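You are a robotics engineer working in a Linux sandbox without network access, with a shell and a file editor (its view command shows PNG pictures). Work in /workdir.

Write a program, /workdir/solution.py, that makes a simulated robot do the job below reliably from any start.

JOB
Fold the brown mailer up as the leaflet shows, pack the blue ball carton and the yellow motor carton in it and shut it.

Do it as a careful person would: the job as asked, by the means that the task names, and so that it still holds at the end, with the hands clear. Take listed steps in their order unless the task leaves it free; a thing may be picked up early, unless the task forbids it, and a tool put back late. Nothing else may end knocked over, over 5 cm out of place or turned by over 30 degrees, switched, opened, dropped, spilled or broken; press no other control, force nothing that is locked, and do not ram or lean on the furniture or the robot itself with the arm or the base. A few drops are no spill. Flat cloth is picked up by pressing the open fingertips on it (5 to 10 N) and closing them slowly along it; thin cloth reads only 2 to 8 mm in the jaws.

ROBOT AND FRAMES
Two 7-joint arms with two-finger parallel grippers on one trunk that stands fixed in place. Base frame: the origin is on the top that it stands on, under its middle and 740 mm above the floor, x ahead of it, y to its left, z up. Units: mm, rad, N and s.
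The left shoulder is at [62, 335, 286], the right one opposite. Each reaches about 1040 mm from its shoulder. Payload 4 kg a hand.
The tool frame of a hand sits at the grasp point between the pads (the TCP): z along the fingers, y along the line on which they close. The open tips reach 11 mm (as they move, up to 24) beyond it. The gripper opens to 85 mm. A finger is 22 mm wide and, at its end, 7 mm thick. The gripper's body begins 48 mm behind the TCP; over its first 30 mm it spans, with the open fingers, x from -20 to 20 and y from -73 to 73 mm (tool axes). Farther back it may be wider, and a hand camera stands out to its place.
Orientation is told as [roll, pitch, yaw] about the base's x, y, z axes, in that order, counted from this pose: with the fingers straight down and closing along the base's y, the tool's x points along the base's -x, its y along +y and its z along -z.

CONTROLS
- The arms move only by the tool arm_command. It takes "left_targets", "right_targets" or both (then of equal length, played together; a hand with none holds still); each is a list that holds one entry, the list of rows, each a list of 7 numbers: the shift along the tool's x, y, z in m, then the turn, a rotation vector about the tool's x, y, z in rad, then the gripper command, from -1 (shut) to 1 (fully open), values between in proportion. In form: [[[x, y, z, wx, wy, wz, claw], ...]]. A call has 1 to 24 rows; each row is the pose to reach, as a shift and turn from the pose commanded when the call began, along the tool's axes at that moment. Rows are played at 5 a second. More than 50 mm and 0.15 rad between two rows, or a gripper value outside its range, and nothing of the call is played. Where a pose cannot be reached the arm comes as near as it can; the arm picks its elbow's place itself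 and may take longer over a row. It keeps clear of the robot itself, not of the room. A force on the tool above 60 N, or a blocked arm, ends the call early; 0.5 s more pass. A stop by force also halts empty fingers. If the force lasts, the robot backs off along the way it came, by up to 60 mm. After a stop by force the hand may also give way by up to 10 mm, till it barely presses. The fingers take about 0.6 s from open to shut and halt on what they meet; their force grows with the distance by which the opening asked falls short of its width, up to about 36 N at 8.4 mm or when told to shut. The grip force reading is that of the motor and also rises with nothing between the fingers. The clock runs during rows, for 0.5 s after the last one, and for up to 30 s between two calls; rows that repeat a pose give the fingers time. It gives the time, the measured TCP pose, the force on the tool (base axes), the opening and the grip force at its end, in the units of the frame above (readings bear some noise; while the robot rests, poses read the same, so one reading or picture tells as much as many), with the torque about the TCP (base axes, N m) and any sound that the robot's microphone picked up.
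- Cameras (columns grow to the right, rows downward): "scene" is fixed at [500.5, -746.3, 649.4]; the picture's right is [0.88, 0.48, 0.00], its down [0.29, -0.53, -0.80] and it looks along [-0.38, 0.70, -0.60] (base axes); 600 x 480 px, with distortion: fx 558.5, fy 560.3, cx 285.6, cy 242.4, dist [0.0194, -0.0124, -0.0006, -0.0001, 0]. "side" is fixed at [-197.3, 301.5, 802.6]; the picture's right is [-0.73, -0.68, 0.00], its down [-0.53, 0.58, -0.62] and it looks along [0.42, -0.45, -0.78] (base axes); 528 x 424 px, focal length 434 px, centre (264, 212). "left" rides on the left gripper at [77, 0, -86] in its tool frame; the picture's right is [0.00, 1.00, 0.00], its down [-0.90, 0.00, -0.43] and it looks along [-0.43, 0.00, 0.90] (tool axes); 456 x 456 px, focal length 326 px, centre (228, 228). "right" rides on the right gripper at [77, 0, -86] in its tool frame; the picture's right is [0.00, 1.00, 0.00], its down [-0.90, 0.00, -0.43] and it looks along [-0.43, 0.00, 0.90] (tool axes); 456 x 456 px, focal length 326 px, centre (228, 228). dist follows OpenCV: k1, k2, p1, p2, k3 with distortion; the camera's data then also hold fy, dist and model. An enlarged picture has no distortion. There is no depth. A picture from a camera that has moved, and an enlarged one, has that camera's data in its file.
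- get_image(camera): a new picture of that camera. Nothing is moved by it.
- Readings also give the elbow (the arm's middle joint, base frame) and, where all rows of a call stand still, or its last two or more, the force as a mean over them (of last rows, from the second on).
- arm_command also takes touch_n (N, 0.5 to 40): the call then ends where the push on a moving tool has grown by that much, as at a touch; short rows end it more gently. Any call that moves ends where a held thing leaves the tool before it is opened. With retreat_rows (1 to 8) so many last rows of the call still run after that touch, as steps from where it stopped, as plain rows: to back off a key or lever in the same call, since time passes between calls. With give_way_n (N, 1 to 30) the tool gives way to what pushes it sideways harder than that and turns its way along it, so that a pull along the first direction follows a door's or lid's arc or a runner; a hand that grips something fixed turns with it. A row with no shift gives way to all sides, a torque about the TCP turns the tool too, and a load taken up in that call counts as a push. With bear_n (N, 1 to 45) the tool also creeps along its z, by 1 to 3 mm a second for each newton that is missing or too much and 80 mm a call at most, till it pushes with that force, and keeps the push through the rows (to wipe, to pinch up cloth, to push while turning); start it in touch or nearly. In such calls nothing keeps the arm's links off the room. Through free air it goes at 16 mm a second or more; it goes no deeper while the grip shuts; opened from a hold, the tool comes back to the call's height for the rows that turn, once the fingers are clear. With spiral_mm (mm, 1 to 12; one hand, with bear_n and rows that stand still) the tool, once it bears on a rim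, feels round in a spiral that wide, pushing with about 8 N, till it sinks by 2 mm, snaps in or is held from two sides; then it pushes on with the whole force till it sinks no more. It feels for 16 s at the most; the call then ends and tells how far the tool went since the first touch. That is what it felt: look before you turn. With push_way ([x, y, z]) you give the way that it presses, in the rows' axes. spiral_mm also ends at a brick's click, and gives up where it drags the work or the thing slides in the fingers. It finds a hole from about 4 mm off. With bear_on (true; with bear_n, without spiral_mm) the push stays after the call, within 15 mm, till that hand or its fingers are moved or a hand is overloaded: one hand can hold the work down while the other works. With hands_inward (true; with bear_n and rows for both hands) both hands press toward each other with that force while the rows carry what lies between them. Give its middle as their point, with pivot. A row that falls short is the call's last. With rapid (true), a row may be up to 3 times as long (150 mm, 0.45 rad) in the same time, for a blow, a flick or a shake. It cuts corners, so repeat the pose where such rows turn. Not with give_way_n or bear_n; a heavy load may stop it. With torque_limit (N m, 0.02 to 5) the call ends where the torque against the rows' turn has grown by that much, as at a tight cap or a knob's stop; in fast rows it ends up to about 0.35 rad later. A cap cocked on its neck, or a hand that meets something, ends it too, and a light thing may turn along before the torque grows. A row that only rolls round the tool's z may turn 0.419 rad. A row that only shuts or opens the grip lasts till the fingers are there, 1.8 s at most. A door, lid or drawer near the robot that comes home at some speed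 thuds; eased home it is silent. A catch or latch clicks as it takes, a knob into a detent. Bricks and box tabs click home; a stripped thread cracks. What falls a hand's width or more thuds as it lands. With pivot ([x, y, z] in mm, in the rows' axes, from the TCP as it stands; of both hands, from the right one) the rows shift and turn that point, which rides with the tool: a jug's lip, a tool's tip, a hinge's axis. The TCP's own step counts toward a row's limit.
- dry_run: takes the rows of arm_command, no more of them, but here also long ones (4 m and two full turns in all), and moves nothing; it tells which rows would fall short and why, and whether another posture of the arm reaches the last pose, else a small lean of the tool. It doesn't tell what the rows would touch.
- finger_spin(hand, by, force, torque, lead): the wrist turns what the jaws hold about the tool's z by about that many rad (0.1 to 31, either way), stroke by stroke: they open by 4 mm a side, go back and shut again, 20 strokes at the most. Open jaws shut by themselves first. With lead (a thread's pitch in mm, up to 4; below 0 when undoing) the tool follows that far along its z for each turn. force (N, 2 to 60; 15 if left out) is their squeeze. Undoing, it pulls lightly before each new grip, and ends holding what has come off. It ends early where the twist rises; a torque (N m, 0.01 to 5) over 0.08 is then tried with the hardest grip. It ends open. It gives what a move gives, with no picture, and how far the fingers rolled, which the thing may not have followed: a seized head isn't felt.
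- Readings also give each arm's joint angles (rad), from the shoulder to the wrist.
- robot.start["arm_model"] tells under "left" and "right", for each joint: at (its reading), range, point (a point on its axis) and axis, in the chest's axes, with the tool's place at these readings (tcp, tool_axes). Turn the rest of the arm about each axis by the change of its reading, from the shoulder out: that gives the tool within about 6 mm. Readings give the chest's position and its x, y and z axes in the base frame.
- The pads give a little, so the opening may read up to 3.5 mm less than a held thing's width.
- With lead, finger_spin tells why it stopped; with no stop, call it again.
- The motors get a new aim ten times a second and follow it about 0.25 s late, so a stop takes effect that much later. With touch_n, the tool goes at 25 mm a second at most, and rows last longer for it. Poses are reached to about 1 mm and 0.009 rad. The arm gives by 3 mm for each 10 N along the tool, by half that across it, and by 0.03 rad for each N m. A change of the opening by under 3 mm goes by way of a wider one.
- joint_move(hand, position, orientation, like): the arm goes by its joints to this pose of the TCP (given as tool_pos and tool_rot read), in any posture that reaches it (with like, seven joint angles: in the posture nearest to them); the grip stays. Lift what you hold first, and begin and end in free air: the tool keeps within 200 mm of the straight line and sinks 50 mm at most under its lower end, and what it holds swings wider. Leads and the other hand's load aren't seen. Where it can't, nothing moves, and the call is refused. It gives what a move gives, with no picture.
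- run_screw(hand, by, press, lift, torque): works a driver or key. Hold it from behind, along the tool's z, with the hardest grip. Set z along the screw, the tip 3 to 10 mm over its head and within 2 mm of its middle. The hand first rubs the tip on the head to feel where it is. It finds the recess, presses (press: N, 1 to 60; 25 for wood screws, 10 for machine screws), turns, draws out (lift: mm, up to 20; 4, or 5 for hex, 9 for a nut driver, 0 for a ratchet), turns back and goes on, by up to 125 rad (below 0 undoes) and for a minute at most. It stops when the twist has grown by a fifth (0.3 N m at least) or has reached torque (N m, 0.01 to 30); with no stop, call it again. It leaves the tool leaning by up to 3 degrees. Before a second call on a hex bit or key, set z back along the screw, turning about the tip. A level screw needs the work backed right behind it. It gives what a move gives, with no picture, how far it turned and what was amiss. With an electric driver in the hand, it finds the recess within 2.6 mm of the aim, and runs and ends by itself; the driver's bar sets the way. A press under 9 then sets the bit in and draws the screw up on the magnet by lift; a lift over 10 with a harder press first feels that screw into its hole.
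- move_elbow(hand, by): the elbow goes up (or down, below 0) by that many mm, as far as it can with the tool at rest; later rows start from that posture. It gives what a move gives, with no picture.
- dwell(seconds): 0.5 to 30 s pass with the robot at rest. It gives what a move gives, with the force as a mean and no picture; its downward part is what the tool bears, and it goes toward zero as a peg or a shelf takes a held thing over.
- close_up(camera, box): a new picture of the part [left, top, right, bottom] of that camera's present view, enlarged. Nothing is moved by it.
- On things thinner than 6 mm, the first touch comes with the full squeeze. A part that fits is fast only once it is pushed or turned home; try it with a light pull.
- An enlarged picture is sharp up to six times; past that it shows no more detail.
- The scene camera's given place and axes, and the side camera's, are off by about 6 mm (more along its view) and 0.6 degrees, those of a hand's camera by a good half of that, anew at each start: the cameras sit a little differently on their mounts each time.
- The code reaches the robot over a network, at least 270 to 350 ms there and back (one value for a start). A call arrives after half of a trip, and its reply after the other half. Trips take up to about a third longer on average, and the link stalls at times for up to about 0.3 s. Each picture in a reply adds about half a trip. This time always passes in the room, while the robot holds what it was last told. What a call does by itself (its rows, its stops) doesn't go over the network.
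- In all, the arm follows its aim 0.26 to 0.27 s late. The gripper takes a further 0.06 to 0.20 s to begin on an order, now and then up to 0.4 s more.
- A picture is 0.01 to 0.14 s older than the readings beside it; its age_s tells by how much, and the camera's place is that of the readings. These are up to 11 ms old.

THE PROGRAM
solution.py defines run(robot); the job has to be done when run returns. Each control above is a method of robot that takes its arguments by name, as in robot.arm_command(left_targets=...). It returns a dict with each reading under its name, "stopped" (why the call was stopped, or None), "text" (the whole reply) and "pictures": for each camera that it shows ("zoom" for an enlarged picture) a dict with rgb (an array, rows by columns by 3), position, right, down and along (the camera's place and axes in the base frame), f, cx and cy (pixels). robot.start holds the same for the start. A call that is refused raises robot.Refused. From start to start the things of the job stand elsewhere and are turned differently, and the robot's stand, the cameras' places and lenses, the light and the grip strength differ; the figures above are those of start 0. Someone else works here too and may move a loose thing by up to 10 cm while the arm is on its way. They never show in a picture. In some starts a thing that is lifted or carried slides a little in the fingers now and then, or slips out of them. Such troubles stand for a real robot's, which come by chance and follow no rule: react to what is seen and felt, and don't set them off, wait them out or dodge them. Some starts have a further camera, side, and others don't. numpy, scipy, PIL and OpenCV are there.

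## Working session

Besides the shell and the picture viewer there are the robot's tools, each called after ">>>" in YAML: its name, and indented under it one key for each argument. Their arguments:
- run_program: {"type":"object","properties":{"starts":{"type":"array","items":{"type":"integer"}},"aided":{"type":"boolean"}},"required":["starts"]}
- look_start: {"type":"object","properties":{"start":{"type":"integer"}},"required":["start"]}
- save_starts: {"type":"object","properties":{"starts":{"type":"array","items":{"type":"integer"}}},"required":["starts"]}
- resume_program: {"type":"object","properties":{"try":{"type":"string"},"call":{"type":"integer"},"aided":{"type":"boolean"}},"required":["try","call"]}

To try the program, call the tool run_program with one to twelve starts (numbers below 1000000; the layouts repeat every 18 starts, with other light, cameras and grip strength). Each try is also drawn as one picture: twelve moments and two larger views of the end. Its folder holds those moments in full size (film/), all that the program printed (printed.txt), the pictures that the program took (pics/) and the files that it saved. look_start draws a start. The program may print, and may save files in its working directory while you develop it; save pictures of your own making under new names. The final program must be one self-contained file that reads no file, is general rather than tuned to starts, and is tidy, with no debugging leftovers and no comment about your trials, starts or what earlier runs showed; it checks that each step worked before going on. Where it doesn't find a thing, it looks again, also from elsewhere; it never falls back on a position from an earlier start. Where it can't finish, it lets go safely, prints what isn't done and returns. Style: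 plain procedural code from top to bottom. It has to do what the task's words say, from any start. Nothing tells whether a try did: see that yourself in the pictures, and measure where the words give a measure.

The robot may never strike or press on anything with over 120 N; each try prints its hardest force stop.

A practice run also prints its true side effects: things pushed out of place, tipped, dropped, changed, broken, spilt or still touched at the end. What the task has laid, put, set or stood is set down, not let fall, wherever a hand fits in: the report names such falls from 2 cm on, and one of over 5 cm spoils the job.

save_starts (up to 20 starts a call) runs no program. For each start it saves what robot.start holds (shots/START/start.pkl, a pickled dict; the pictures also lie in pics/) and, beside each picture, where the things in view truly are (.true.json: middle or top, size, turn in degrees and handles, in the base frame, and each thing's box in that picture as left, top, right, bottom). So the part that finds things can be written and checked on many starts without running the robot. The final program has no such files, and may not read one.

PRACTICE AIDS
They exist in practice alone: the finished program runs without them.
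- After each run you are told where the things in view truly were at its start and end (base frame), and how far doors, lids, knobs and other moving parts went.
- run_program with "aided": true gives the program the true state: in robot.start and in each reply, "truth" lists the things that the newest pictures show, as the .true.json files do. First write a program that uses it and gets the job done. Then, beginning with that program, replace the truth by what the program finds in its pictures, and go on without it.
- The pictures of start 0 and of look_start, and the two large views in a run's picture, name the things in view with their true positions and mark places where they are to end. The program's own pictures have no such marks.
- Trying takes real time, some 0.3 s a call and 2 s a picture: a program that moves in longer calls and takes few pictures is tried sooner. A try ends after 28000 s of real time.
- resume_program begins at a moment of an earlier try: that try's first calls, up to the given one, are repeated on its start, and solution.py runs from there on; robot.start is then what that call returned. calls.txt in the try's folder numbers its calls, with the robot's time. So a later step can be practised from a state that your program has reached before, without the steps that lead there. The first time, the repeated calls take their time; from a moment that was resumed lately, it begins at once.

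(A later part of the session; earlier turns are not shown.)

>>> run_program:
  starts: [1019,1037,47,1036,99,1033]
  aided: true

```text
start 1019: the program ran to its end; ended at 515 s after 194 calls; force stops 0; side effects: none; picture: runs/062_start1019/film.png
truly, at the start (base frame, mm): brown mailer middle [38.0, -157.0, 2.0], turned -93.0 degrees; blue ball carton middle [132.0, -586.0, 13.0], turned -108.0 degrees; brown mailer inside top [42.0, -157.0, 3.0], turned -93.0 degrees; yellow motor carton middle [206.0, -604.0, 14.0], turned -99.0 degrees; mailer leaflet middle [422.0, -35.0, 133.0], turned -74.0 degrees; order tray middle [169.0, -595.0, 5.0], turned -103.0 degrees; brown mailer right inner wall middle [28.0, -348.0, 2.0], turned to -0.0 degrees (shut 90.0, open 0.0); brown mailer tuck flap middle [285.0, -170.0, 2.0], turned to -0.0 degrees (shut 90.0, open 0.0); brown mailer right wall top middle [30.0, -315.0, 2.0], turned to -0.0 degrees (shut 90.0, open 0.0); brown mailer left lid wing middle [211.0, -62.0, 2.0], turned to 0.0 degrees (shut 90.0, open 0.0)
truly, at the end (base frame, mm): brown mailer middle [301.0, 329.0, 2.0], turned 28.0 degrees; blue ball carton middle [132.0, -586.0, 13.0], turned -108.0 degrees; yellow motor carton middle [206.0, -604.0, 14.0], turned -99.0 degrees; mailer leaflet middle [422.0, -35.0, 133.0], turned -74.0 degrees; brown mailer tuck flap middle [275.0, 378.0, 194.0], turned to -9.7 degrees (shut 90.0, open 0.0); brown mailer right lid wing middle [368.0, 424.0, 115.0], turned to 0.3 degrees (shut 90.0, open 0.0); brown mailer lid middle [277.0, 375.0, 115.0], turned to -0.3 degrees (shut 90.0, open 0.0); brown mailer right back ear middle [369.0, 438.0, 31.0], turned to -24.7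 degrees (shut 90.0, open 0.0); brown mailer back wall middle [276.0, 376.0, 32.0], turned to 91.3 degrees (shut 90.0, open 0.0); brown mailer right inner wall middle [469.0, 420.0, 2.0], turned to 0.1 degrees (shut 90.0, open 0.0); brown mailer left lid wing middle [185.0, 325.0, 115.0], turned to 0.3 degrees (shut 90.0, open 0.0); brown mailer right outer wall middle [410.0, 388.0, 2.0], turned to 0.0 degrees (shut 90.0, open 0.0)
truly, parts that move: brown mailer right inner wall turns from 90 (shut) to 0 (open) degrees: -0 at the start, -0 to 0.1 on the way, 0.1 at the end; brown mailer tuck flap turns from 90 (shut) to 0 (open) degrees: -0 at the start, -9.7 to 1.3 on the way, -9.7 at the end; brown mailer right wall top turns from 90 (shut) to 0 (open) degrees: -0 at the start, -0 to 0.2 on the way, 0.2 at the end; brown mailer left lid wing turns from 90 (shut) to 0 (open) degrees: 0 at the start, 0 to 0.5 on the way, 0.3 at the end; brown mailer back wall turns from 90 (shut) to 0 (open) degrees: -0 at the start, -0.7 to 155.2 on the way, 91.3 at the end; brown mailer lid turns from 90 (shut) to 0 (open) degrees: -0 at the start, -2.4 to 10.8 on the way, -0.3 at the end; brown mailer right back ear turns from 90 (shut) to 0 (open) degrees: 0 at the start, -53.1 to 0.3 on the way, -24.7 at the end; brown mailer right lid wing turns from 90 (shut) to 0 (open) degrees: 0 at the start, 0 to 0.3 on the way, 0.3 at the end
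#36 t75 survey; #98 t244 raise_front; #192 t503 raise_back; The mailer is folded, packed and shut.

start 1037: the program ran to its end; ended at 459 s after 177 calls; force stops 0; side effects: none; picture: runs/062_start1037/film.png
truly, at the start (base frame, mm): brown mailer middle [38.0, -157.0, 2.0], turned -93.0 degrees; blue ball carton middle [132.0, -586.0, 13.0], turned -108.0 degrees; brown mailer inside top [42.0, -157.0, 3.0], turned -93.0 degrees; yellow motor carton middle [206.0, -604.0, 14.0], turned -99.0 degrees; mailer leaflet middle [422.0, -35.0, 133.0], turned -74.0 degrees; brown mailer tuck flap middle [285.0, -170.0, 2.0], turned to -0.0 degrees (shut 90.0, open 0.0); order tray middle [169.0, -595.0, 5.0], turned -103.0 degrees; brown mailer left lid wing middle [211.0, -62.0, 2.0], turned to 0.0 degrees (shut 90.0, open 0.0); brown mailer lid middle [206.0, -166.0, 2.0], turned to -0.0 degrees (shut 90.0, open 0.0); brown mailer right lid wing middle [200.0, -270.0, 2.0], turned to 0.0 degrees (shut 90.0, open 0.0); brown mailer left back ear middle [127.0, -48.0, 2.0], turned to 0.0 degrees (shut 90.0, open 0.0); brown mailer back wall middle [123.0, -162.0, 2.0], turned to -0.0 degrees (shut 90.0, open 0.0)
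truly, at the end (base frame, mm): blue ball carton middle [132.0, -586.0, 13.0], turned -108.0 degrees; yellow motor carton middle [206.0, -604.0, 14.0], turned -99.0 degrees; brown mailer tuck flap middle [273.0, 380.0, 193.0], turned to -15.0 degrees (shut 90.0, open 0.0); mailer leaflet middle [422.0, -35.0, 133.0], turned -74.0 degrees; brown mailer right lid wing middle [355.0, 445.0, 115.0], turned to 0.0 degrees (shut 90.0, open 0.0); brown mailer lid middle [273.0, 380.0, 115.0], turned to -0.1 degrees (shut 90.0, open 0.0); brown mailer left lid wing middle [190.0, 318.0, 115.0], turned to -10.5 degrees (shut 90.0, open 0.0); brown mailer right back ear middle [344.0, 465.0, 32.0], turned to -37.6 degrees (shut 90.0, open 0.0); brown mailer back wall middle [268.0, 386.0, 32.0], turned to 95.4 degrees (shut 90.0, open 0.0); brown mailer left back ear middle [174.0, 329.0, 32.0], turned to -37.6 degrees (shut 90.0, open 0.0); polishing case middle [363.0, 765.0, 10.0], turned -90.0 degrees; brown mailer right outer wall middle [397.0, 424.0, 2.0], turned to 0.0 degrees (shut 90.0, open 0.0); brown mailer right wall top middle [424.0, 445.0, 2.0], turned to 0.2 degrees (shut 90.0, open 0.0); brown mailer right inner wall middle [449.0, 466.0, 2.0], turned to 0.1 degrees (shut 90.0, open 0.0); brown mailer front wall middle [342.0, 294.0, 29.0], turned to 65.6 degrees (shut 90.0, open 0.0)
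truly, parts that move: brown mailer tuck flap turns from 90 (shut) to 0 (open) degrees: -0 at the start, -15 to 2.1 on the way, -15 at the end; brown mailer left lid wing turns from 90 (shut) to 0 (open) degrees: 0 at the start, -10.5 to 0.8 on the way, -10.5 at the end; brown mailer lid turns from 90 (shut) to 0 (open) degrees: -0 at the start, -5.5 to 10 on the way, -0.1 at the end; brown mailer right lid wing turns from 90 (shut) to 0 (open) degrees: 0 at the start, 0 to 0.3 on the way, 0 at the end; brown mailer left back ear turns from 90 (shut) to 0 (open) degrees: 0 at the start, -72.8 to 1.4 on the way, -37.6 at the end; brown mailer back wall turns from 90 (shut) to 0 (open) degrees: -0 at the start, -0.7 to 160.8 on the way, 95.4 at the end; brown mailer left outer wall turns from 90 (shut) to 0 (open) degrees: 0 at the start, -0.2 to 2.6 on the way, -0 at the end; brown mailer right back ear turns from 90 (shut) to 0 (open) degrees: 0 at the start, -72.8 to 0.3 on the way, -37.6 at the end
#35 t73 survey; #80 t210 raise_front; #174 t445 raise_back; The mailer is folded, packed and shut.

start 47: the program ran to its end; ended at 485 s after 198 calls; force stops 0; side effects: none; picture: runs/062_start47/film.png
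truly, at the start (base frame, mm): brown mailer middle [38.0, -157.0, 2.0], turned -93.0 degrees; blue ball carton middle [132.0, -586.0, 13.0], turned -108.0 degrees; brown mailer inside top [42.0, -157.0, 3.0], turned -93.0 degrees; yellow motor carton middle [206.0, -604.0, 14.0], turned -99.0 degrees; mailer leaflet middle [422.0, -35.0, 133.0], turned -74.0 degrees; order tray middle [169.0, -595.0, 5.0], turned -103.0 degrees; brown mailer left lid wing middle [211.0, -62.0, 2.0], turned to 0.0 degrees (shut 90.0, open 0.0); brown mailer tuck flap middle [285.0, -170.0, 2.0], turned to -0.0 degrees (shut 90.0, open 0.0); brown mailer lid middle [206.0, -166.0, 2.0], turned to -0.0 degrees (shut 90.0, open 0.0); brown mailer left back ear middle [127.0, -48.0, 2.0], turned to 0.0 degrees (shut 90.0, open 0.0); brown mailer right inner wall middle [28.0, -348.0, 2.0], turned to -0.0 degrees (shut 90.0, open 0.0); brown mailer back wall middle [123.0, -162.0, 2.0], turned to -0.0 degrees (shut 90.0, open 0.0)
truly, at the end (base frame, mm): brown mailer middle [308.0, 382.0, 2.0], turned 42.0 degrees; blue ball carton middle [132.0, -586.0, 13.0], turned -108.0 degrees; brown mailer inside top [305.0, 385.0, 3.0], turned 42.0 degrees; yellow motor carton middle [206.0, -604.0, 14.0], turned -99.0 degrees; mailer leaflet middle [422.0, -35.0, 133.0], turned -74.0 degrees; brown mailer tuck flap middle [276.0, 417.0, 194.0], turned to -10.4 degrees (shut 90.0, open 0.0)
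truly, parts that move: brown mailer left lid wing turns from 90 (shut) to 0 (open) degrees: 0 at the start, 0 to 0.9 on the way, 0.3 at the end; brown mailer tuck flap turns from 90 (shut) to 0 (open) degrees: -0 at the start, -10.4 to 2.5 on the way, -10.4 at the end; brown mailer lid turns from 90 (shut) to 0 (open) degrees: -0 at the start, -4.5 to 9.6 on the way, -0.2 at the end; brown mailer left back ear turns from 90 (shut) to 0 (open) degrees: 0 at the start, -64.9 to 4.3 on the way, -31 at the end; brown mailer right inner wall turns from 90 (shut) to 0 (open) degrees: -0 at the start, -0 to -0 on the way, 0 at the end; brown mailer back wall turns from 90 (shut) to 0 (open) degrees: -0 at the start, -0 to 158.6 on the way, 93.7 at the end; brown mailer right back ear turns from 90 (shut) to 0 (open) degrees: 0 at the start, -64.9 to 0.4 on the way, -31 at the end; brown mailer right lid wing turns from 90 (shut) to 0 (open) degrees: 0 at the start, 0 to 0.3 on the way, 0.3 at the end
#36 t75 survey; Trying again, since the right hand did not get through (stopped in row 7 (right hand): the arm was blocked (hand on the other arm); the commanded pose is now the measured one).
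#99 t234 raise_front; #196 t473 raise_back; The mailer is folded, packed and shut.

start 1036: the program ran to its end; ended at 375 s after 151 calls; force stops 0; side effects: none; picture: runs/062_start1036/film.png
truly, at the start (base frame, mm): brown mailer middle [275.0, 163.0, 2.0], turned 73.0 degrees; blue ball carton middle [192.0, 583.0, 13.0], turned 113.0 degrees; brown mailer inside top [271.0, 164.0, 3.0], turned 73.0 degrees; yellow motor carton middle [125.0, 547.0, 14.0], turned 123.0 degrees; brown mailer left front ear middle [320.0, 30.0, 2.0], turned to -0.0 degrees (shut 90.0, open 0.0); brown mailer front wall middle [355.0, 138.0, 2.0], turned to -0.0 degrees (shut 90.0, open 0.0); brown mailer left outer wall middle [238.0, 45.0, 2.0], turned to 0.0 degrees (shut 90.0, open 0.0); brown mailer left wall top middle [228.0, 12.0, 2.0], turned to -0.0 degrees (shut 90.0, open 0.0); brown mailer left inner wall middle [218.0, -19.0, 2.0], turned to -0.0 degrees (shut 90.0, open 0.0); brown mailer right front ear middle [388.0, 247.0, 2.0], turned to -0.0 degrees (shut 90.0, open 0.0); brown mailer left back ear middle [162.0, 79.0, 2.0], turned to 0.0 degrees (shut 90.0, open 0.0); brown mailer back wall middle [194.0, 188.0, 2.0], turned to -0.0 degrees (shut 90.0, open 0.0); brown mailer right outer wall middle [312.0, 281.0, 2.0], turned to 0.0 degrees (shut 90.0, open 0.0); brown mailer right wall top middle [322.0, 314.0, 2.0], turned to -0.0 degrees (shut 90.0, open 0.0); order tray middle [158.0, 565.0, 5.0], turned 118.0 degrees; brown mailer right back ear middle [229.0, 296.0, 2.0], turned to 0.0 degrees (shut 90.0, open 0.0)
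truly, at the end (base frame, mm): brown mailer middle [324.0, 163.0, 2.0], turned -2.0 degrees; blue ball carton middle [192.0, 583.0, 13.0], turned 113.0 degrees; brown mailer inside top [324.0, 167.0, 3.0], turned -2.0 degrees; yellow motor carton middle [125.0, 547.0, 14.0], turned 123.0 degrees; order tray middle [158.0, 565.0, 5.0], turned 118.0 degrees; brown mailer tuck flap middle [326.0, 209.0, 194.0], turned to 0.5 degrees (shut 90.0, open 0.0); brown mailer front wall middle [321.0, 98.0, 30.0], turned to 68.1 degrees (shut 90.0, open 0.0); brown mailer right front ear middle [435.0, 93.0, 28.0], turned to -0.8 degrees (shut 90.0, open 0.0); brown mailer left front ear middle [208.0, 103.0, 28.0], turned to -0.8 degrees (shut 90.0, open 0.0)
truly, parts that move: brown mailer left front ear turns from 90 (shut) to 0 (open) degrees: -0 at the start, -12 to -0 on the way, -0.8 at the end; brown mailer front wall turns from 90 (shut) to 0 (open) degrees: -0 at the start, -0 to 140.7 on the way, 68.1 at the end; brown mailer left outer wall turns from 90 (shut) to 0 (open) degrees: 0 at the start, -0.1 to 2.6 on the way, -0 at the end; brown mailer left wall top turns from 90 (shut) to 0 (open) degrees: -0 at the start, -0.1 to 9.8 on the way, 1.2 at the end; brown mailer left inner wall turns from 90 (shut) to 0 (open) degrees: -0 at the start, -0.1 to 5.4 on the way, 0.9 at the end; brown mailer right front ear turns from 90 (shut) to 0 (open) degrees: -0 at the start, -12 to -0 on the way, -0.8 at the end; brown mailer left back ear turns from 90 (shut) to 0 (open) degrees: 0 at the start, -58.4 to 1.4 on the way, -27.8 at the end; brown mailer back wall turns from 90 (shut) to 0 (open) degrees: -0 at the start, -0.4 to 156.8 on the way, 92.5 at the end
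#36 t74 survey; Trying again, since a fold has sprung back.
#98 t242 raise_front; #149 t366 raise_back; The mailer is folded, packed and shut.

start 99: the program ran to its end; ended at 412 s after 180 calls; force stops 1, the hardest at 60 N; side effects: none; picture: runs/062_start99/film.png
truly, at the start (base frame, mm): brown mailer middle [149.0, 158.0, 2.0], turned 51.0 degrees; blue ball carton middle [97.0, 605.0, 13.0], turned -146.0 degrees; brown mailer inside top [145.0, 160.0, 3.0], turned 51.0 degrees; yellow motor carton middle [144.0, 546.0, 14.0], turned -137.0 degrees; order tray middle [121.0, 576.0, 5.0], turned -142.0 degrees; brown mailer right front ear middle [285.0, 194.0, 2.0], turned to -0.0 degrees (shut 90.0, open 0.0); brown mailer front wall middle [214.0, 105.0, 2.0], turned to -0.0 degrees (shut 90.0, open 0.0); brown mailer left front ear middle [142.0, 17.0, 2.0], turned to -0.0 degrees (shut 90.0, open 0.0); brown mailer right outer wall middle [226.0, 254.0, 2.0], turned to 0.0 degrees (shut 90.0, open 0.0); brown mailer right wall top middle [248.0, 281.0, 2.0], turned to -0.0 degrees (shut 90.0, open 0.0); brown mailer right lid wing middle [83.0, 344.0, 2.0], turned to 0.0 degrees (shut 90.0, open 0.0); brown mailer right inner wall middle [268.0, 307.0, 2.0], turned to -0.0 degrees (shut 90.0, open 0.0); brown mailer left outer wall middle [71.0, 61.0, 2.0], turned to 0.0 degrees (shut 90.0, open 0.0)
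truly, at the end (base frame, mm): brown mailer middle [269.0, 90.0, 2.0], turned -23.0 degrees; blue ball carton middle [97.0, 605.0, 13.0], turned -146.0 degrees; brown mailer inside top [270.0, 94.0, 3.0], turned -23.0 degrees; yellow motor carton middle [144.0, 546.0, 14.0], turned -137.0 degrees; brown mailer tuck flap middle [286.0, 133.0, 193.0], turned to -14.0 degrees (shut 90.0, open 0.0); brown mailer right front ear middle [348.0, -15.0, 28.0], turned to -0.9 degrees (shut 90.0, open 0.0); brown mailer right lid wing middle [383.0, 92.0, 115.0], turned to 0.1 degrees (shut 90.0, open 0.0); brown mailer front wall middle [243.0, 28.0, 29.0], turned to 64.9 degrees (shut 90.0, open 0.0); brown mailer lid middle [286.0, 132.0, 115.0], turned to -0.2 degrees (shut 90.0, open 0.0); brown mailer right outer wall middle [383.0, 43.0, 1.0], turned to -1.6 degrees (shut 90.0, open 0.0); brown mailer right wall top middle [415.0, 30.0, 0.0], turned to -0.1 degrees (shut 90.0, open 0.0); brown mailer right inner wall middle [445.0, 17.0, -1.0], turned to -0.0 degrees (shut 90.0, open 0.0); order tray middle [121.0, 576.0, 5.0], turned -142.0 degrees; brown mailer right back ear middle [395.0, 108.0, 32.0], turned to -33.5 degrees (shut 90.0, open 0.0); brown mailer left lid wing middle [190.0, 172.0, 115.0], turned to 0.1 degrees (shut 90.0, open 0.0); brown mailer left front ear middle [138.0, 72.0, 28.0], turned to -0.9 degrees (shut 90.0, open 0.0)
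truly, parts that move: brown mailer right front ear turns from 90 (shut) to 0 (open) degrees: -0 at the start, -12.5 to 0.2 on the way, -0.9 at the end; brown mailer front wall turns from 90 (shut) to 0 (open) degrees: -0 at the start, -0 to 140.9 on the way, 64.9 at the end; brown mailer left front ear turns from 90 (shut) to 0 (open) degrees: -0 at the start, -12.5 to -0 on the way, -0.9 at the end; brown mailer right outer wall turns from 90 (shut) to 0 (open) degrees: 0 at the start, -1.7 to 0.4 on the way, -1.6 at the end; brown mailer right wall top turns from 90 (shut) to 0 (open) degrees: -0 at the start, -0.1 to -0 on the way, -0.1 at the end; brown mailer right lid wing turns from 90 (shut) to 0 (open) degrees: 0 at the start, 0 to 0.1 on the way, 0.1 at the end; brown mailer right inner wall turns from 90 (shut) to 0 (open) degrees: -0 at the start, -0 to -0 on the way, -0 at the end; brown mailer left outer wall turns from 90 (shut) to 0 (open) degrees: 0 at the start, -0.2 to 2.6 on the way, -0 at the end
#36 t71 survey; Trying again, since the left hand did not get through (stopped in row 12 (right hand): the force on the tool passed its limit at 60 N (the readings are from after the stop); the commanded pose is now the measured one).
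#111 t257 raise_front; #178 t402 raise_back; The mailer is folded, packed and shut.

start 1033: the program ran to its end; ended at 294 s after 128 calls; force stops 0; side effects: none; picture: runs/062_start1033/film.png
truly, at the start (base frame, mm): brown mailer middle [265.0, 201.0, 2.0], turned 96.0 degrees; blue ball carton middle [171.0, 616.0, 13.0], turned 146.0 degrees; brown mailer inside top [261.0, 200.0, 3.0], turned 96.0 degrees; yellow motor carton middle [133.0, 549.0, 14.0], turned 155.0 degrees; brown mailer left front ear middle [360.0, 97.0, 2.0], turned to -0.0 degrees (shut 90.0, open 0.0); brown mailer left inner wall middle [286.0, 11.0, 2.0], turned to -0.0 degrees (shut 90.0, open 0.0); brown mailer left wall top middle [282.0, 44.0, 2.0], turned to -0.0 degrees (shut 90.0, open 0.0); brown mailer left outer wall middle [279.0, 78.0, 2.0], turned to 0.0 degrees (shut 90.0, open 0.0); order tray middle [152.0, 583.0, 5.0], turned 150.0 degrees; brown mailer left back ear middle [195.0, 79.0, 2.0], turned to 0.0 degrees (shut 90.0, open 0.0); brown mailer front wall middle [349.0, 210.0, 2.0], turned to -0.0 degrees (shut 90.0, open 0.0); brown mailer back wall middle [181.0, 192.0, 2.0], turned to -0.0 degrees (shut 90.0, open 0.0); brown mailer left lid wing middle [110.0, 79.0, 2.0], turned to 0.0 degrees (shut 90.0, open 0.0); brown mailer right front ear middle [336.0, 323.0, 2.0], turned to -0.0 degrees (shut 90.0, open 0.0); brown mailer lid middle [99.0, 183.0, 2.0], turned to -0.0 degrees (shut 90.0, open 0.0)
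truly, at the end (base frame, mm): brown mailer middle [297.0, 52.0, 2.0], turned -22.0 degrees; blue ball carton middle [171.0, 616.0, 13.0], turned 146.0 degrees; brown mailer inside top [298.0, 56.0, 3.0], turned -22.0 degrees; yellow motor carton middle [133.0, 549.0, 14.0], turned 155.0 degrees; brown mailer tuck flap middle [310.0, 85.0, 193.0], turned to 1.0 degrees (shut 90.0, open 0.0); brown mailer right lid wing middle [410.0, 53.0, 115.0], turned to 0.0 degrees (shut 90.0, open 0.0); brown mailer right front ear middle [376.0, -53.0, 28.0], turned to -1.4 degrees (shut 90.0, open 0.0); brown mailer lid middle [313.0, 92.0, 115.0], turned to -0.1 degrees (shut 90.0, open 0.0); brown mailer front wall middle [271.0, -10.0, 29.0], turned to 65.2 degrees (shut 90.0, open 0.0); brown mailer right outer wall middle [411.0, 5.0, 1.0], turned to -0.7 degrees (shut 90.0, open 0.0); brown mailer left lid wing middle [216.0, 132.0, 115.0], turned to 0.0 degrees (shut 90.0, open 0.0); brown mailer right wall top middle [443.0, -8.0, 1.0], turned to 0.0 degrees (shut 90.0, open 0.0); brown mailer right inner wall middle [473.0, -20.0, 0.0], turned to 0.0 degrees (shut 90.0, open 0.0); brown mailer left front ear middle [166.0, 34.0, 28.0], turned to -0.8 degrees (shut 90.0, open 0.0); brown mailer right back ear middle [422.0, 71.0, 32.0], turned to -35.3 degrees (shut 90.0, open 0.0); brown mailer back wall middle [316.0, 99.0, 32.0], turned to 95.5 degrees (shut 90.0, open 0.0)
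truly, parts that move: brown mailer left front ear turns from 90 (shut) to 0 (open) degrees: -0 at the start, -13.9 to -0 on the way, -0.8 at the end; brown mailer left inner wall turns from 90 (shut) to 0 (open) degrees: -0 at the start, -0 to 0.9 on the way, 0.9 at the end; brown mailer left wall top turns from 90 (shut) to 0 (open) degrees: -0 at the start, -0 to 9.3 on the way, 1.2 at the end; brown mailer left outer wall turns from 90 (shut) to 0 (open) degrees: 0 at the start, -0.1 to 2.6 on the way, -0 at the end; brown mailer left back ear turns from 90 (shut) to 0 (open) degrees: 0 at the start, -70.2 to 1.4 on the way, -35.3 at the end; brown mailer front wall turns from 90 (shut) to 0 (open) degrees: -0 at the start, -0 to 141.6 on the way, 65.2 at the end; brown mailer back wall turns from 90 (shut) to 0 (open) degrees: -0 at the start, -0.4 to 160.1 on the way, 95.5 at the end; brown mailer left lid wing turns from 90 (shut) to 0 (open) degrees: 0 at the start, 0 to 0.9 on the way, 0 at the end
#35 t70 survey; #61 t142 raise_front; #126 t284 raise_back; The mailer is folded, packed and shut.
```

```bash
cd /workdir; for n in 99 1036 47 1033 1037 1019; do echo == $n; grep -e 'raise_front' -e '!!' -e choose runs/062_start$n/log.txt | grep -v -e let_go -e rise -e dwell -e joint -e drag | awk '/== raise_front/{exit} {print}' | sed -e 's/ q\[[^]]*\]//g; s/arm_c raise_front//; s/stopped in row/row/' | cut -c1-200 | head -$([ $n = 99 -o $n = 1036 -o $n = 47 ] && echo 22 || echo 0); done
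```

```text
== 99
  choose 1 2.4s [148.9 158.6  51.2] side -1 margin 18 score 18 {'hold': 'right', 'work': 'left'} {'hold': (50, 1), 'work': 0} {'hold': 20.0, 'work': 0.0}
#43 79/98 >enter>approach r tip[-21  35  21] F[-0.1  0.3  0.4] w66.0  @149,158,51  
#44 80/101 >bear_down>touch_card r tip[-23  35   8] F[0.4 0.3 0. ] w66.7  @148,158,51 row 8 (right hand): the force on the tool changed by as much as was asked; the  
#45 82/102 >bear_down>press r tip[-22  35   7] F[-5.1 -5.9 30.9] w67.9  @148,158,51  
#46 84/104 >press r tip[-22  35   7] F[-0.7 -4.3 30.1] w67.9  @148,158,51  
#48 91/111 >enter>approach l tip[ -31 -139   12] F[-0.7 -0.1 -0.8] w0.0 HOLD r [-21.5  35.6   7. ] F[ 0.9 -5.3 30.8] w68.4  @148,158,51  
#49 95/114  l tip[ -31 -125    1] F[-0.1  0.  -0.1] w0.0 HOLD r [-21.1  36.9   7.9] F[-1.4 -0.3  2.8] w64.9  @145,161,51 row 12 (right hand): the force on the tool passed its limit at 60 N (the readin
!! back_off Blocked('the left hand did not get through (row 12 (right hand): the force on the tool passed its limit at 60 N (the readings are from after the stop); the commanded pose is now the measur
  choose 1 0.8s [145.7 161.8  51.1] side -1 margin 18 score -72 {'hold': 'right', 'work': 'left'} {'hold': (50, 1), 'work': 0} {'hold': 20.0, 'work': 0.0}
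  choose 347 1.9s [217.7 173.8  51.1] side -1 margin 35 score 10 {'hold': 'right', 'work': 'left'} {'hold': (50, -1), 'work': 0} {'hold': 20.0, 'work': 0.0}
  choose 1 0.8s [145.7 161.8  51.1] side 0 margin 45 score -55 {'work': 'left'} {'work': (240, 1)} {'work': 0.0}
  choose 1 0.9s [201.4 178.1  53.2] side -1 margin 40 score -55 {'hold': 'right', 'work': 'left'} {'hold': (50, -1), 'work': 0} {'hold': 20.0, 'work': 0.0}
  choose 317 1.9s [213.4 178.1  53.2] side -1 margin 41 score 23 {'hold': 'right', 'work': 'left'} {'hold': (50, 1), 'work': 0} {'hold': 20.0, 'work': 0.0}
  choose 1 0.7s [201.4 178.1  53.2] side 0 margin 45 score -55 {'work': 'left'} {'work': (210, 1)} {'work': 0.0}
  choose 1 0.9s [213.4 178.8  53.6] side -1 margin 41 score 35 {'hold': 'right', 'work': 'left'} {'hold': (50, 1), 'work': 0} {'hold': 20.0, 'work': 0.0}
#91 179/208 >enter>approach r tip[-21  38  19] F[-0.1 -0.3 -0.1] w66.5  @213,178,53  
#92 180/211 >bear_down>touch_card r tip[-21  36   8] F[-1.1  1.   1. ] w66.5  @213,178,53 row 8 (right hand): the force on the tool changed by as much as was asked; the  
#93 182/212 >bear_down>press r tip[-21  37   7] F[-5.9 -3.3 31.2] w68.3  @213,178,53  
#94 184/215 >press r tip[-21  36   7] F[-0.  -3.5 28.4] w69.1  @213,178,53  
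#96 193/222 >enter>approach l tip[ -32 -134   11] F[-0.3  0.4  0.1] w0.0 HOLD r [-21.   36.3   6.6] F[-1.4 -3.9 30.5] w68.0  @213,178,53  
#97 197/225  l tip[ -30 -125    0] F[ -1.4 -10.9   1.3] w0.0 HOLD r [-20.8  36.6   6.4] F[-1.9 -4.3 31.1] w68.0  @213,178,53  
#98 204/231  l tip[ -30 -104   46] F[-0.2 -8.7  4.5] w0.0 HOLD r [-21.   37.1   5.9] F[-3.4 -0.8 30.9] w68.4 front=48 @210,181,53  
== 1036
  choose 1 0.9s [276.  163.1  72.7] side 1 margin 45 score 35 {'hold': 'right', 'work': 'left'} {'hold': (50, 1), 'work': 0} {'hold': 0.0, 'work': 0.0}
#42 68/92 >enter>approach r tip[39 36 18] F[1.7 0.1 0.2] w65.7  @275,163,73  
#43 70/94 >bear_down>touch_card r tip[39 36  8] F[0.  0.  0.1] w66.2  @275,163,73 row 8 (right hand): the force on the tool changed by as much as was asked; the  
#44 72/96 >bear_down>press r tip[40 36  7] F[-9.4  0.  31.4] w69.7  @275,163,73  
#45 73/98 >press r tip[40 35  7] F[-2.  -1.7 29.3] w69.0  @275,163,73  
#47 84/108 >enter>approach l tip[  29 -135   10] F[-0.7 -0.2  0. ] w0.0 HOLD r [39.5 34.9  6.9] F[-2.7 -2.4 31.7] w69.5  @275,163,73  
#48 87/112  l tip[  29 -124    1] F[  0.8 -10.5   0.5] w0.0 HOLD r [39.8 35.8  6.7] F[-3.1 -0.7 31.7] w69.5  @274,164,73  
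#49 93/117  l tip[ 30 -97  44] F[ 0.2 -0.3  0. ] w0.0 HOLD r [40.8 35.7  6.2] F[-2.7  1.2 30. ] w70.4  @270,166,73  
#50 95/119  l tip[ 30 -84  53] F[-0.1 -0.4 -0.4] w0.0 HOLD r [40.8 35.7  6.2] F[-2.5  1.  31.2] w70.4  @270,166,73  
#51 100/124  l tip[  31 -110    9] F[-0.4  0.5  0.4] w0.0 HOLD r [40.9 35.7  6.1] F[-1.8  0.2 30.2] w70.4  @270,166,73  
#52 104/128  l tip[ 29 -23  24] F[ 0.1  0.3 -0.5] w0.0 HOLD r [40.9 35.7  6.1] F[-2.2  1.3 30.7] w70.4  @270,166,73  
#54 111/136  l tip[  30 -108   43] F[-0.4 -0.   0.8] w0.0 HOLD r [40.9 35.7  6.1] F[-2.5  0.9 31.1] w70.4  @270,166,73  
!! back_off Failed('a fold has sprung back')
  choose 1 0.8s [270.5 163.6  72.5] side 1 margin 45 score 35 {'hold': 'right', 'work': 'left'} {'hold': (50, 1), 'work': 0} {'hold': 0.0, 'work': 0.0}
#78 157/196 >enter>approach r tip[38 35 16] F[-0.7 -0.2 -1.1] w66.4  @270,164,73  
#79 159/198 >bear_down>touch_card r tip[39 36  8] F[ 0.3 -0.   0.2] w66.4  @270,164,73 row 7 (right hand): the force on the tool changed by as much as was asked; the  
#80 161/200 >bear_down>press r tip[40 37  7] F[-9.7  1.6 32.6] w69.2  @270,164,73  
#81 162/201 >press r tip[39 35  7] F[-2.3 -0.9 30.5] w68.3  @270,164,73  
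#83 168/206 >enter>approach l tip[  31 -136    9] F[ 0.2 -0.6 -0.3] w0.0 HOLD r [38.9 35.3  7. ] F[-1.9 -1.2 30.4] w68.3  @270,164,73  
#84 171/210  l tip[  30 -122    1] F[  0.6 -11.3   0.1] w0.0 HOLD r [38.9 36.9  6.7] F[-2.9 -0.3 31.4] w68.5  @267,165,73  
#85 178/216  l tip[  30 -102   47] F[ 0.6 -9.8  5. ] w0.0 HOLD r [38.9 35.6  6.6] F[-3.  -0.  32.1] w68.5 front=50 @267,165,73  
#86 180/218  l tip[ 30 -89  56] F[ 1.5 -6.4  5.9] w0.0 HOLD r [39.  35.6  6.6] F[-3.8 -0.3 31.4] w68.5 front=65 @267,165,72  
== 47
  choose 1 2.2s [  38.  -156.9  -93.1] side 1 margin -110 score -4013 {'hold': 'left', 'work': 'right'} {'hold': (50, 1), 'work': 0} {'hold': 0.0, 'work': 0.0}
  choose 344 4.2s [ -58.  -180.9  -93.1] side -1 margin 30 score -0 {'hold': 'left', 'work': 'right'} {'hold': (0, 1), 'work': 30} {'hold': 0.0, 'work': 0.0}
  choose 1 1.9s [  38.  -156.9  -93.1] side 0 margin 34 score 34 {'work': 'left'} {'work': (120, 1)} {'work': 0.0}
  choose 1 0.8s [ -25.2 -177.6  -91.7] side -1 margin 4 score -28 {'hold': 'left', 'work': 'right'} {'hold': (0, 1), 'work': 30} {'hold': 0.0, 'work': 0.0}
  choose 338 1.9s [ -61.2 -177.6  -91.7] side -1 margin 29 score 11 {'hold': 'left', 'work': 'right'} {'hold': (0, 1), 'work': 30} {'hold': 0.0, 'work': 0.0}
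  choose 1 0.7s [ -25.2 -177.6  -91.7] side 0 margin 34 score 34 {'work': 'left'} {'work': (120, -1)} {'work': 0.0}
!! back_off Blocked('the right hand did not get through (row 7 (right hand): the arm was blocked (hand on the other arm); the commanded pose is now the measured one)')
  choose 1 0.8s [ -25.3 -176.4  -91.3] side -1 margin 4 score -115 {'hold': 'left', 'work': 'right'} {'hold': (0, 1), 'work': 30} {'hold': 0.0, 'work': 0.0}
  choose 335 2.0s [ -73.3 -236.4  -91.3] side -1 margin 18 score -8 {'hold': 'left', 'work': 'right'} {'hold': (50, -1), 'work': 30} {'hold': 0.0, 'work': 0.0}
  choose 1 0.7s [ -25.3 -176.4  -91.3] side 0 margin 21 score -69 {'work': 'left'} {'work': (120, -1)} {'work': 0.0}
  choose 1 0.9s [ -74.3 -232.7  -89.3] side -1 margin 20 score 20 {'hold': 'left', 'work': 'right'} {'hold': (50, -1), 'work': 30} {'hold': 0.0, 'work': 0.0}
#77 158/181 >enter>approach l tip[-23  37  18] F[0.3 0.4 0.2] w66.5  @-74,-233,-89  
#78 160/183 >bear_down>touch_card l tip[-23  37   8] F[-0.1  0.1  0.6] w66.5  @-74,-233,-89 row 8 (left hand): the force on the tool changed by as much as was asked; the c 
#79 161/185 >bear_down>press l tip[-22  37   7] F[-8.7  2.1 30.3] w68.7  @-74,-233,-89  
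#80 162/186 >press l tip[-23  36   7] F[-3.5  0.8 29.6] w68.5  @-74,-233,-89  
#84 174/198 >enter>approach r tip[ -29 -134    8] F[ 0.2 -0.1 -0.4] w0.1 HOLD l [-22.9  35.9   7. ] F[-1.6 -0.8 29.5] w68.5  @-74,-233,-89  
#85 178/202  r tip[ -31 -125   -1] F[  2.7 -12.    0. ] w0.1 HOLD l [-23.2  36.4   7. ] F[-4.1  2.  30. ] w68.8  @-73,-232,-90  
#86 185/207  r tip[ -31 -102   47] F[ 1.5 -9.2  5.7] w0.1 HOLD l [-23.2  36.1   6.9] F[-4.2  2.4 30.5] w69.4 front=52 @-73,-232,-90  
#87 188/210  r tip[-31 -89  55] F[ 1.5 -6.9  7.3] w0.1 HOLD l [-23.2  36.1   6.9] F[-4.6  2.6 30.1] w69.4 front=67 @-73,-232,-90  
#88 194/214  r tip[ -35 -110    9] F[-0.4 -0.2  0. ] w0.1 HOLD l [-23.2  36.1   6.9] F[-3.4  1.6 30.9] w69.4 front=32 @-73,-232,-90  
#89 198/219  r tip[-34 -24  28] F[ 1.6 -9.3  8.7] w0.1 HOLD l [-23.2  36.1   6.9] F[-3.1  1.3 30.7] w69.4 front=141 +fe=-10 -fe=-10 @-73,-232,-90  
#91 207/227  r tip[ -34 -107   43] F[0.5 0.1 0.2] w0.1 HOLD l [-23.2  36.1   6.9] F[-3.2  1.3 30.2] w69.4 front=82 +fe=-5 -fe=-5 @-73,-232,-90  
== 1033
== 1037
== 1019
```

```bash
cd /workdir && grep -n '' runs/062_start47/log.txt | sed -n '/== survey/,/!! back_off/p' | sed -e 's/arm_c //; s/stopped in row/row/; s/arrange_flat>//' | cut -c1-330 | tail -24; sed -n '/^def gap_to_other/,/^def go_and/p' src/d1_views.py
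```

```text
24:== survey rt=66  @38,-157,-93
25:  choose 1 2.2s [  38.  -156.9  -93.1] side 1 margin -110 score -4013 {'hold': 'left', 'work': 'right'} {'hold': (50, 1), 'work': 0} {'hold': 0.0, 'work': 0.0}
26:  choose 344 4.2s [ -58.  -180.9  -93.1] side -1 margin 30 score -0 {'hold': 'left', 'work': 'right'} {'hold': (0, 1), 'work': 30} {'hold': 0.0, 'work': 0.0}
27:  choose 1 1.9s [  38.  -156.9  -93.1] side 0 margin 34 score 34 {'work': 'left'} {'work': (120, 1)} {'work': 0.0}
28:#37 84/101 joint enter>approach>swing_to l tip[ -6  23 291] F[ 1.2  1.3 -0.6] w85.0 q[ 1.2  0.3 -0.   1.6 -0.6  1.2 -1.5]  @38,-157,-93  
29:  look002 ['sc', 'si', 'le'] 229/233 doubt 0.7 0.2s [-0.1 -0.1 -0.1] {}
30:#41 89/105 drag>enter>approach l tip[-4 15 17] F[-0.6 -0.9 -0.7] w0.0 q[ 1.1  0.8 -0.2  1.9 -0.8  0.5 -1. ]  @38,-157,-93  
31:#42 90/108 drag>touch_card l tip[-3 15  8] F[ 1.1 -0.8  0.7] w0.0 q[ 1.1  0.8 -0.2  1.9 -0.8  0.5 -1. ]  @38,-157,-93 row 7 (left hand): the force on the tool changed by as much as was asked; the c 
32:#43 98/113 drag>press l tip[ 31 -96   8] F[-1.3  2.6  6.1] w0.0 q[ 1.3  0.8 -0.2  1.9 -0.9  0.4 -1.1]  @-25,-178,-91  
33:#44 99/114 drag>let_go l tip[ 31 -97  57] F[ 0.4 -0.6 -0.9] w0.0 q[ 1.4  0.7 -0.2  1.9 -0.8  0.5 -1.2]  @-25,-178,-92  
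34:#45 100/116 drag>let_go>rise l tip[ 30 -96 278] F[-0.6  0.5 -1.1] w0.0 q[ 1.5  0.3  0.   1.6 -0.6  1.1 -1.7]  @-25,-178,-92  
35:  look003 ['sc', 'si', 'le', 'ri'] 279/287 doubt 0.5 0.2s [-0.2  0.4  0.3] {}
36:  choose 1 0.8s [ -25.2 -177.6  -91.7] side -1 margin 4 score -28 {'hold': 'left', 'work': 'right'} {'hold': (0, 1), 'work': 30} {'hold': 0.0, 'work': 0.0}
37:  choose 338 1.9s [ -61.2 -177.6  -91.7] side -1 margin 29 score 11 {'hold': 'left', 'work': 'right'} {'hold': (0, 1), 'work': 30} {'hold': 0.0, 'work': 0.0}
38:  choose 1 0.7s [ -25.2 -177.6  -91.7] side 0 margin 34 score 34 {'work': 'left'} {'work': (120, -1)} {'work': 0.0}
39:  detour right [ 2.  -0.  -0.5  1.6 -0.   1.5 -2.6] [ 1.  -0.9  0.4  1.4 -1.4  2.  -0.4] [-0.3  0.3  0.   1.4 -0.   1.4  0. ] [-195. -377.  763.]
40:#50 REFUSED joint_move right it found no way there; nothing moved
41:  detour right [ 2.  -0.  -0.5  1.6 -0.   1.5 -2.6] [ 1.  -0.9  0.4  1.4 -1.4  2.  -0.4] [-0.3  0.3  0.   1.4 -0.   1.4  0. ] [-195. -377.  763.]
42:#51 REFUSED joint_move right it found no way there; nothing moved
43:  detour right [ 2.  -0.  -0.5  1.6 -0.   1.5 -2.6] [ 1.  -0.9  0.4  1.4 -1.4  2.  -0.4] [-0.3  0.3  0.   1.4 -0.   1.4  0. ] [-195. -377.  763.]
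44:#52 REFUSED joint_move right it found no way there; nothing moved
45:#53 113/129 park>travel>swing_to r tip[ 53 -14 365] F[-0.2 -1.8  0. ] w84.9 q[ 1.2 -0.6 -0.3  2.  -0.3  1.7 -1.5]  @-25,-178,-92 row 7 (right hand): the arm was blocked (hand on the other arm); the commanded  
46:!! back_off Blocked('the right hand did not get through (row 7 (right hand): the arm was blocked (hand on the other arm); the commanded pose is now the measured one)')
def gap_to_other(hand, balls):
    """The least gap between an arm along each of several paths and the other arm, as it stands and as it will rise."""
    other = OTHER[hand]
    risen = ease_of(other, [[above(measured(other))]], swivels=(0,))[2][0, 0]
    return arms_gap(balls, np.array([arm_now(other), risen]))


def go_and_see(points, earlier):
```

```bash
cd /workdir && ls runs/0[456]*/log.txt | wc -l; grep -c 'joint .*swing_to' runs/0[456]*/log.txt | awk -F: '{s+=$2} END{print s}'; grep 'REFUSED' runs/0[456]*/log.txt | sed 's/log.txt//' | cut -c6-120 | head -40; grep 'arm_c [^ ]*swing_to ' runs/0[456]*/log.txt | sed -e 's/ q\[[^]]*\]//g; s/log.txt//' | cut -c6-140 | head; grep -h -o "\['[^]]*\]" runs/0[456]*/log.txt | grep -v -e heard -e "^\['sc'" -e "^\['le'" -e "^\['ri'"| sed 's/[0-9.]\+/N/g' | cut -c1-130 | sort | uniq -c | sort -rn | head -20
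```

```text
76
2887
041_start47/:#142 REFUSED joint_move left it found no way there; nothing moved
041_start47/:#144 REFUSED joint_move left it found no way there; nothing moved
041_start47/:#146 REFUSED joint_move left it found no way there; nothing moved
041_start47/:#168 REFUSED joint_move right it found no way there; nothing moved
041_start47/:#217 REFUSED joint_move right it found no way there; nothing moved
041_start47/:#219 REFUSED joint_move right it found no way there; nothing moved
041_start47/:#236 REFUSED joint_move right it found no way there; nothing moved
041_start47/:#237 REFUSED joint_move right it found no way there; nothing moved
041_start47/:#238 REFUSED joint_move right it found no way there; nothing moved
041_start47/:#308 REFUSED joint_move right it found no way there; nothing moved
041_start47/:#309 REFUSED joint_move right it found no way there; nothing moved
041_start49/:#427 REFUSED joint_move right it found no way there; nothing moved
041_start49/:#428 REFUSED joint_move right it found no way there; nothing moved
041_start49/:#430 REFUSED joint_move right it found no way there; nothing moved
041_start49/:#432 REFUSED joint_move right it found no way there; nothing moved
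041_start49/:#464 REFUSED joint_move right it found no way there; nothing moved
041_start51/:#72 REFUSED joint_move right it found no way there; nothing moved
042_start65/:#74 REFUSED joint_move right it found no way there; nothing moved
042_start65/:#75 REFUSED joint_move right it found no way there; nothing moved
042_start65/:#76 REFUSED joint_move right it found no way there; nothing moved
042_start65/:#94 REFUSED joint_move right it found no way there; nothing moved
042_start65/:#96 REFUSED joint_move right it found no way there; nothing moved
042_start69/:#73 REFUSED joint_move right it found no way there; nothing moved
042_start69/:#74 REFUSED joint_move right it found no way there; nothing moved
042_start69/:#75 REFUSED joint_move right it found no way there; nothing moved
042_start69/:#94 REFUSED joint_move right it found no way there; nothing moved
044_start74/:#304 REFUSED joint_move left it found no way there; nothing moved
044_start74/:#306 REFUSED joint_move left it found no way there; nothing moved
044_start74/:#308 REFUSED joint_move left it found no way there; nothing moved
044_start81/:#216 REFUSED joint_move right it found no way there; nothing moved
044_start81/:#218 REFUSED joint_move right it found no way there; nothing moved
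044_start81/:#220 REFUSED joint_move right it found no way there; nothing moved
044_start83/:#56 REFUSED joint_move right it found no way there; nothing moved
044_start87/:#73 REFUSED joint_move right it found no way there; nothing moved
044_start87/:#74 REFUSED joint_move right it found no way there; nothing moved
044_start87/:#75 REFUSED joint_move right it found no way there; nothing moved
044_start87/:#94 REFUSED joint_move right it found no way there; nothing moved
046_start1020/:#38 REFUSED joint_move right it found no way there; nothing moved
053_start1019/:#77 REFUSED joint_move right it found no way there; nothing moved
053_start1023/:#76 REFUSED joint_move right it found no way there; nothing moved
041_start47/:#147 708/362 arm_c raise_back>approach>swing_to l tip[-146  -20  279] F[ 0.7  0.2 -1.6] w30.2 front=81 lid=2 @-64,-179,153
041_start47/:#239 1180/623 arm_c look>go_and_see>swing_to r tip[ 99 157 320] F[ 0.3  0.4 -0.4] w0.1 front=90 back=17 lid=87 flap=-10 +f
041_start49/:#431 1695/933 arm_c look>go_and_see>swing_to r tip[ 24 -10 691] F[-0.1  0.3 -0.7] w0.0 front=90 back=87 +fe=90 +be=90 +o=9
042_start65/:#77 232/164 arm_c enter>approach>swing_to r tip[ -30 -136  287] F[0.5 0.2 0.2] w85.5  @-54,-182,-91  
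042_start69/:#76 236/164 arm_c enter>approach>swing_to r tip[ -32 -135  289] F[0.2 0.4 0.2] w85.1  @-58,-182,-91  
044_start74/:#309 799/700 arm_c find_carton>go_and_see>swing_to l tip[-476  206  329] F[0.4 0.4 0.5] w51.3 front=90 back=90 flap=-8 +fe
044_start81/:#221 542/539 arm_c park>travel>swing_to r tip[ -3 201 337] F[2.7 4.7 3.1] w30.1 front=80 back=80 flap=-8 +be=-35 -fe=82 -b
044_start87/:#76 143/171 arm_c enter>approach>swing_to r tip[ -29 -134  287] F[-0.8 -1.1  0.1] w85.5  @-56,-181,-91  
061_start1019/:#357 1100/1007 arm_c park>travel>swing_to l tip[ 19  -7 315] F[ 0.4 -0.2 -0.3] w0.1 front=77 back=15 lid=86 flap=-22 +w=
062_start47/:#53 113/129 arm_c park>travel>swing_to r tip[ 53 -14 365] F[-0.2 -1.8  0. ] w84.9  @-25,-178,-92 stopped in row 7 (right h
    313 ['stops so far: N']
    309 ['stops so far: N, the hardest at N N']
    135 ['left hand out of reach, approached as far as the arm can: row N']
    131 ['hardest press of base, trunk or arm so far: N N', 'stops so far: N']
    120 ['right hand out of reach, approached as far as the arm can: row N']
     18 ['left hand out of reach, approached as far as the arm can: row N (row N: the arm would meet the other arm; short by N mm and N ra
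      3 ['the left forearm leant on something, up to N N']
      2 ['the left upper arm leant on something, up to N N', 'hardest press of base, trunk or arm so far: N N', 'stops so far: N']
      2 ['right hand out of reach, approached as far as the arm can: row N (row N: the arm would meet the other arm; short by N mm and N r
      2 ['left hand out of reach, approached as far as the arm can: row N', 'stops so far: N, the hardest at N N']
      1 ['the left forearm leant on something, up to N N', 'stopped (left hand): the arm was blocked; the commanded pose is now the measur
      1 ['right hand out of reach, approached as far as the arm can: row N (row N: joint N, N at its end (N is at the shoulder); short by 
      1 ['left hand out of reach, approached as far as the arm can: row N', 'hardest press of base, trunk or arm so far: N N', 'stops so f
      1 ['left hand out of reach, approached as far as the arm can: row N (row N: joint N at its end (N is at the shoulder); short by N mm
```

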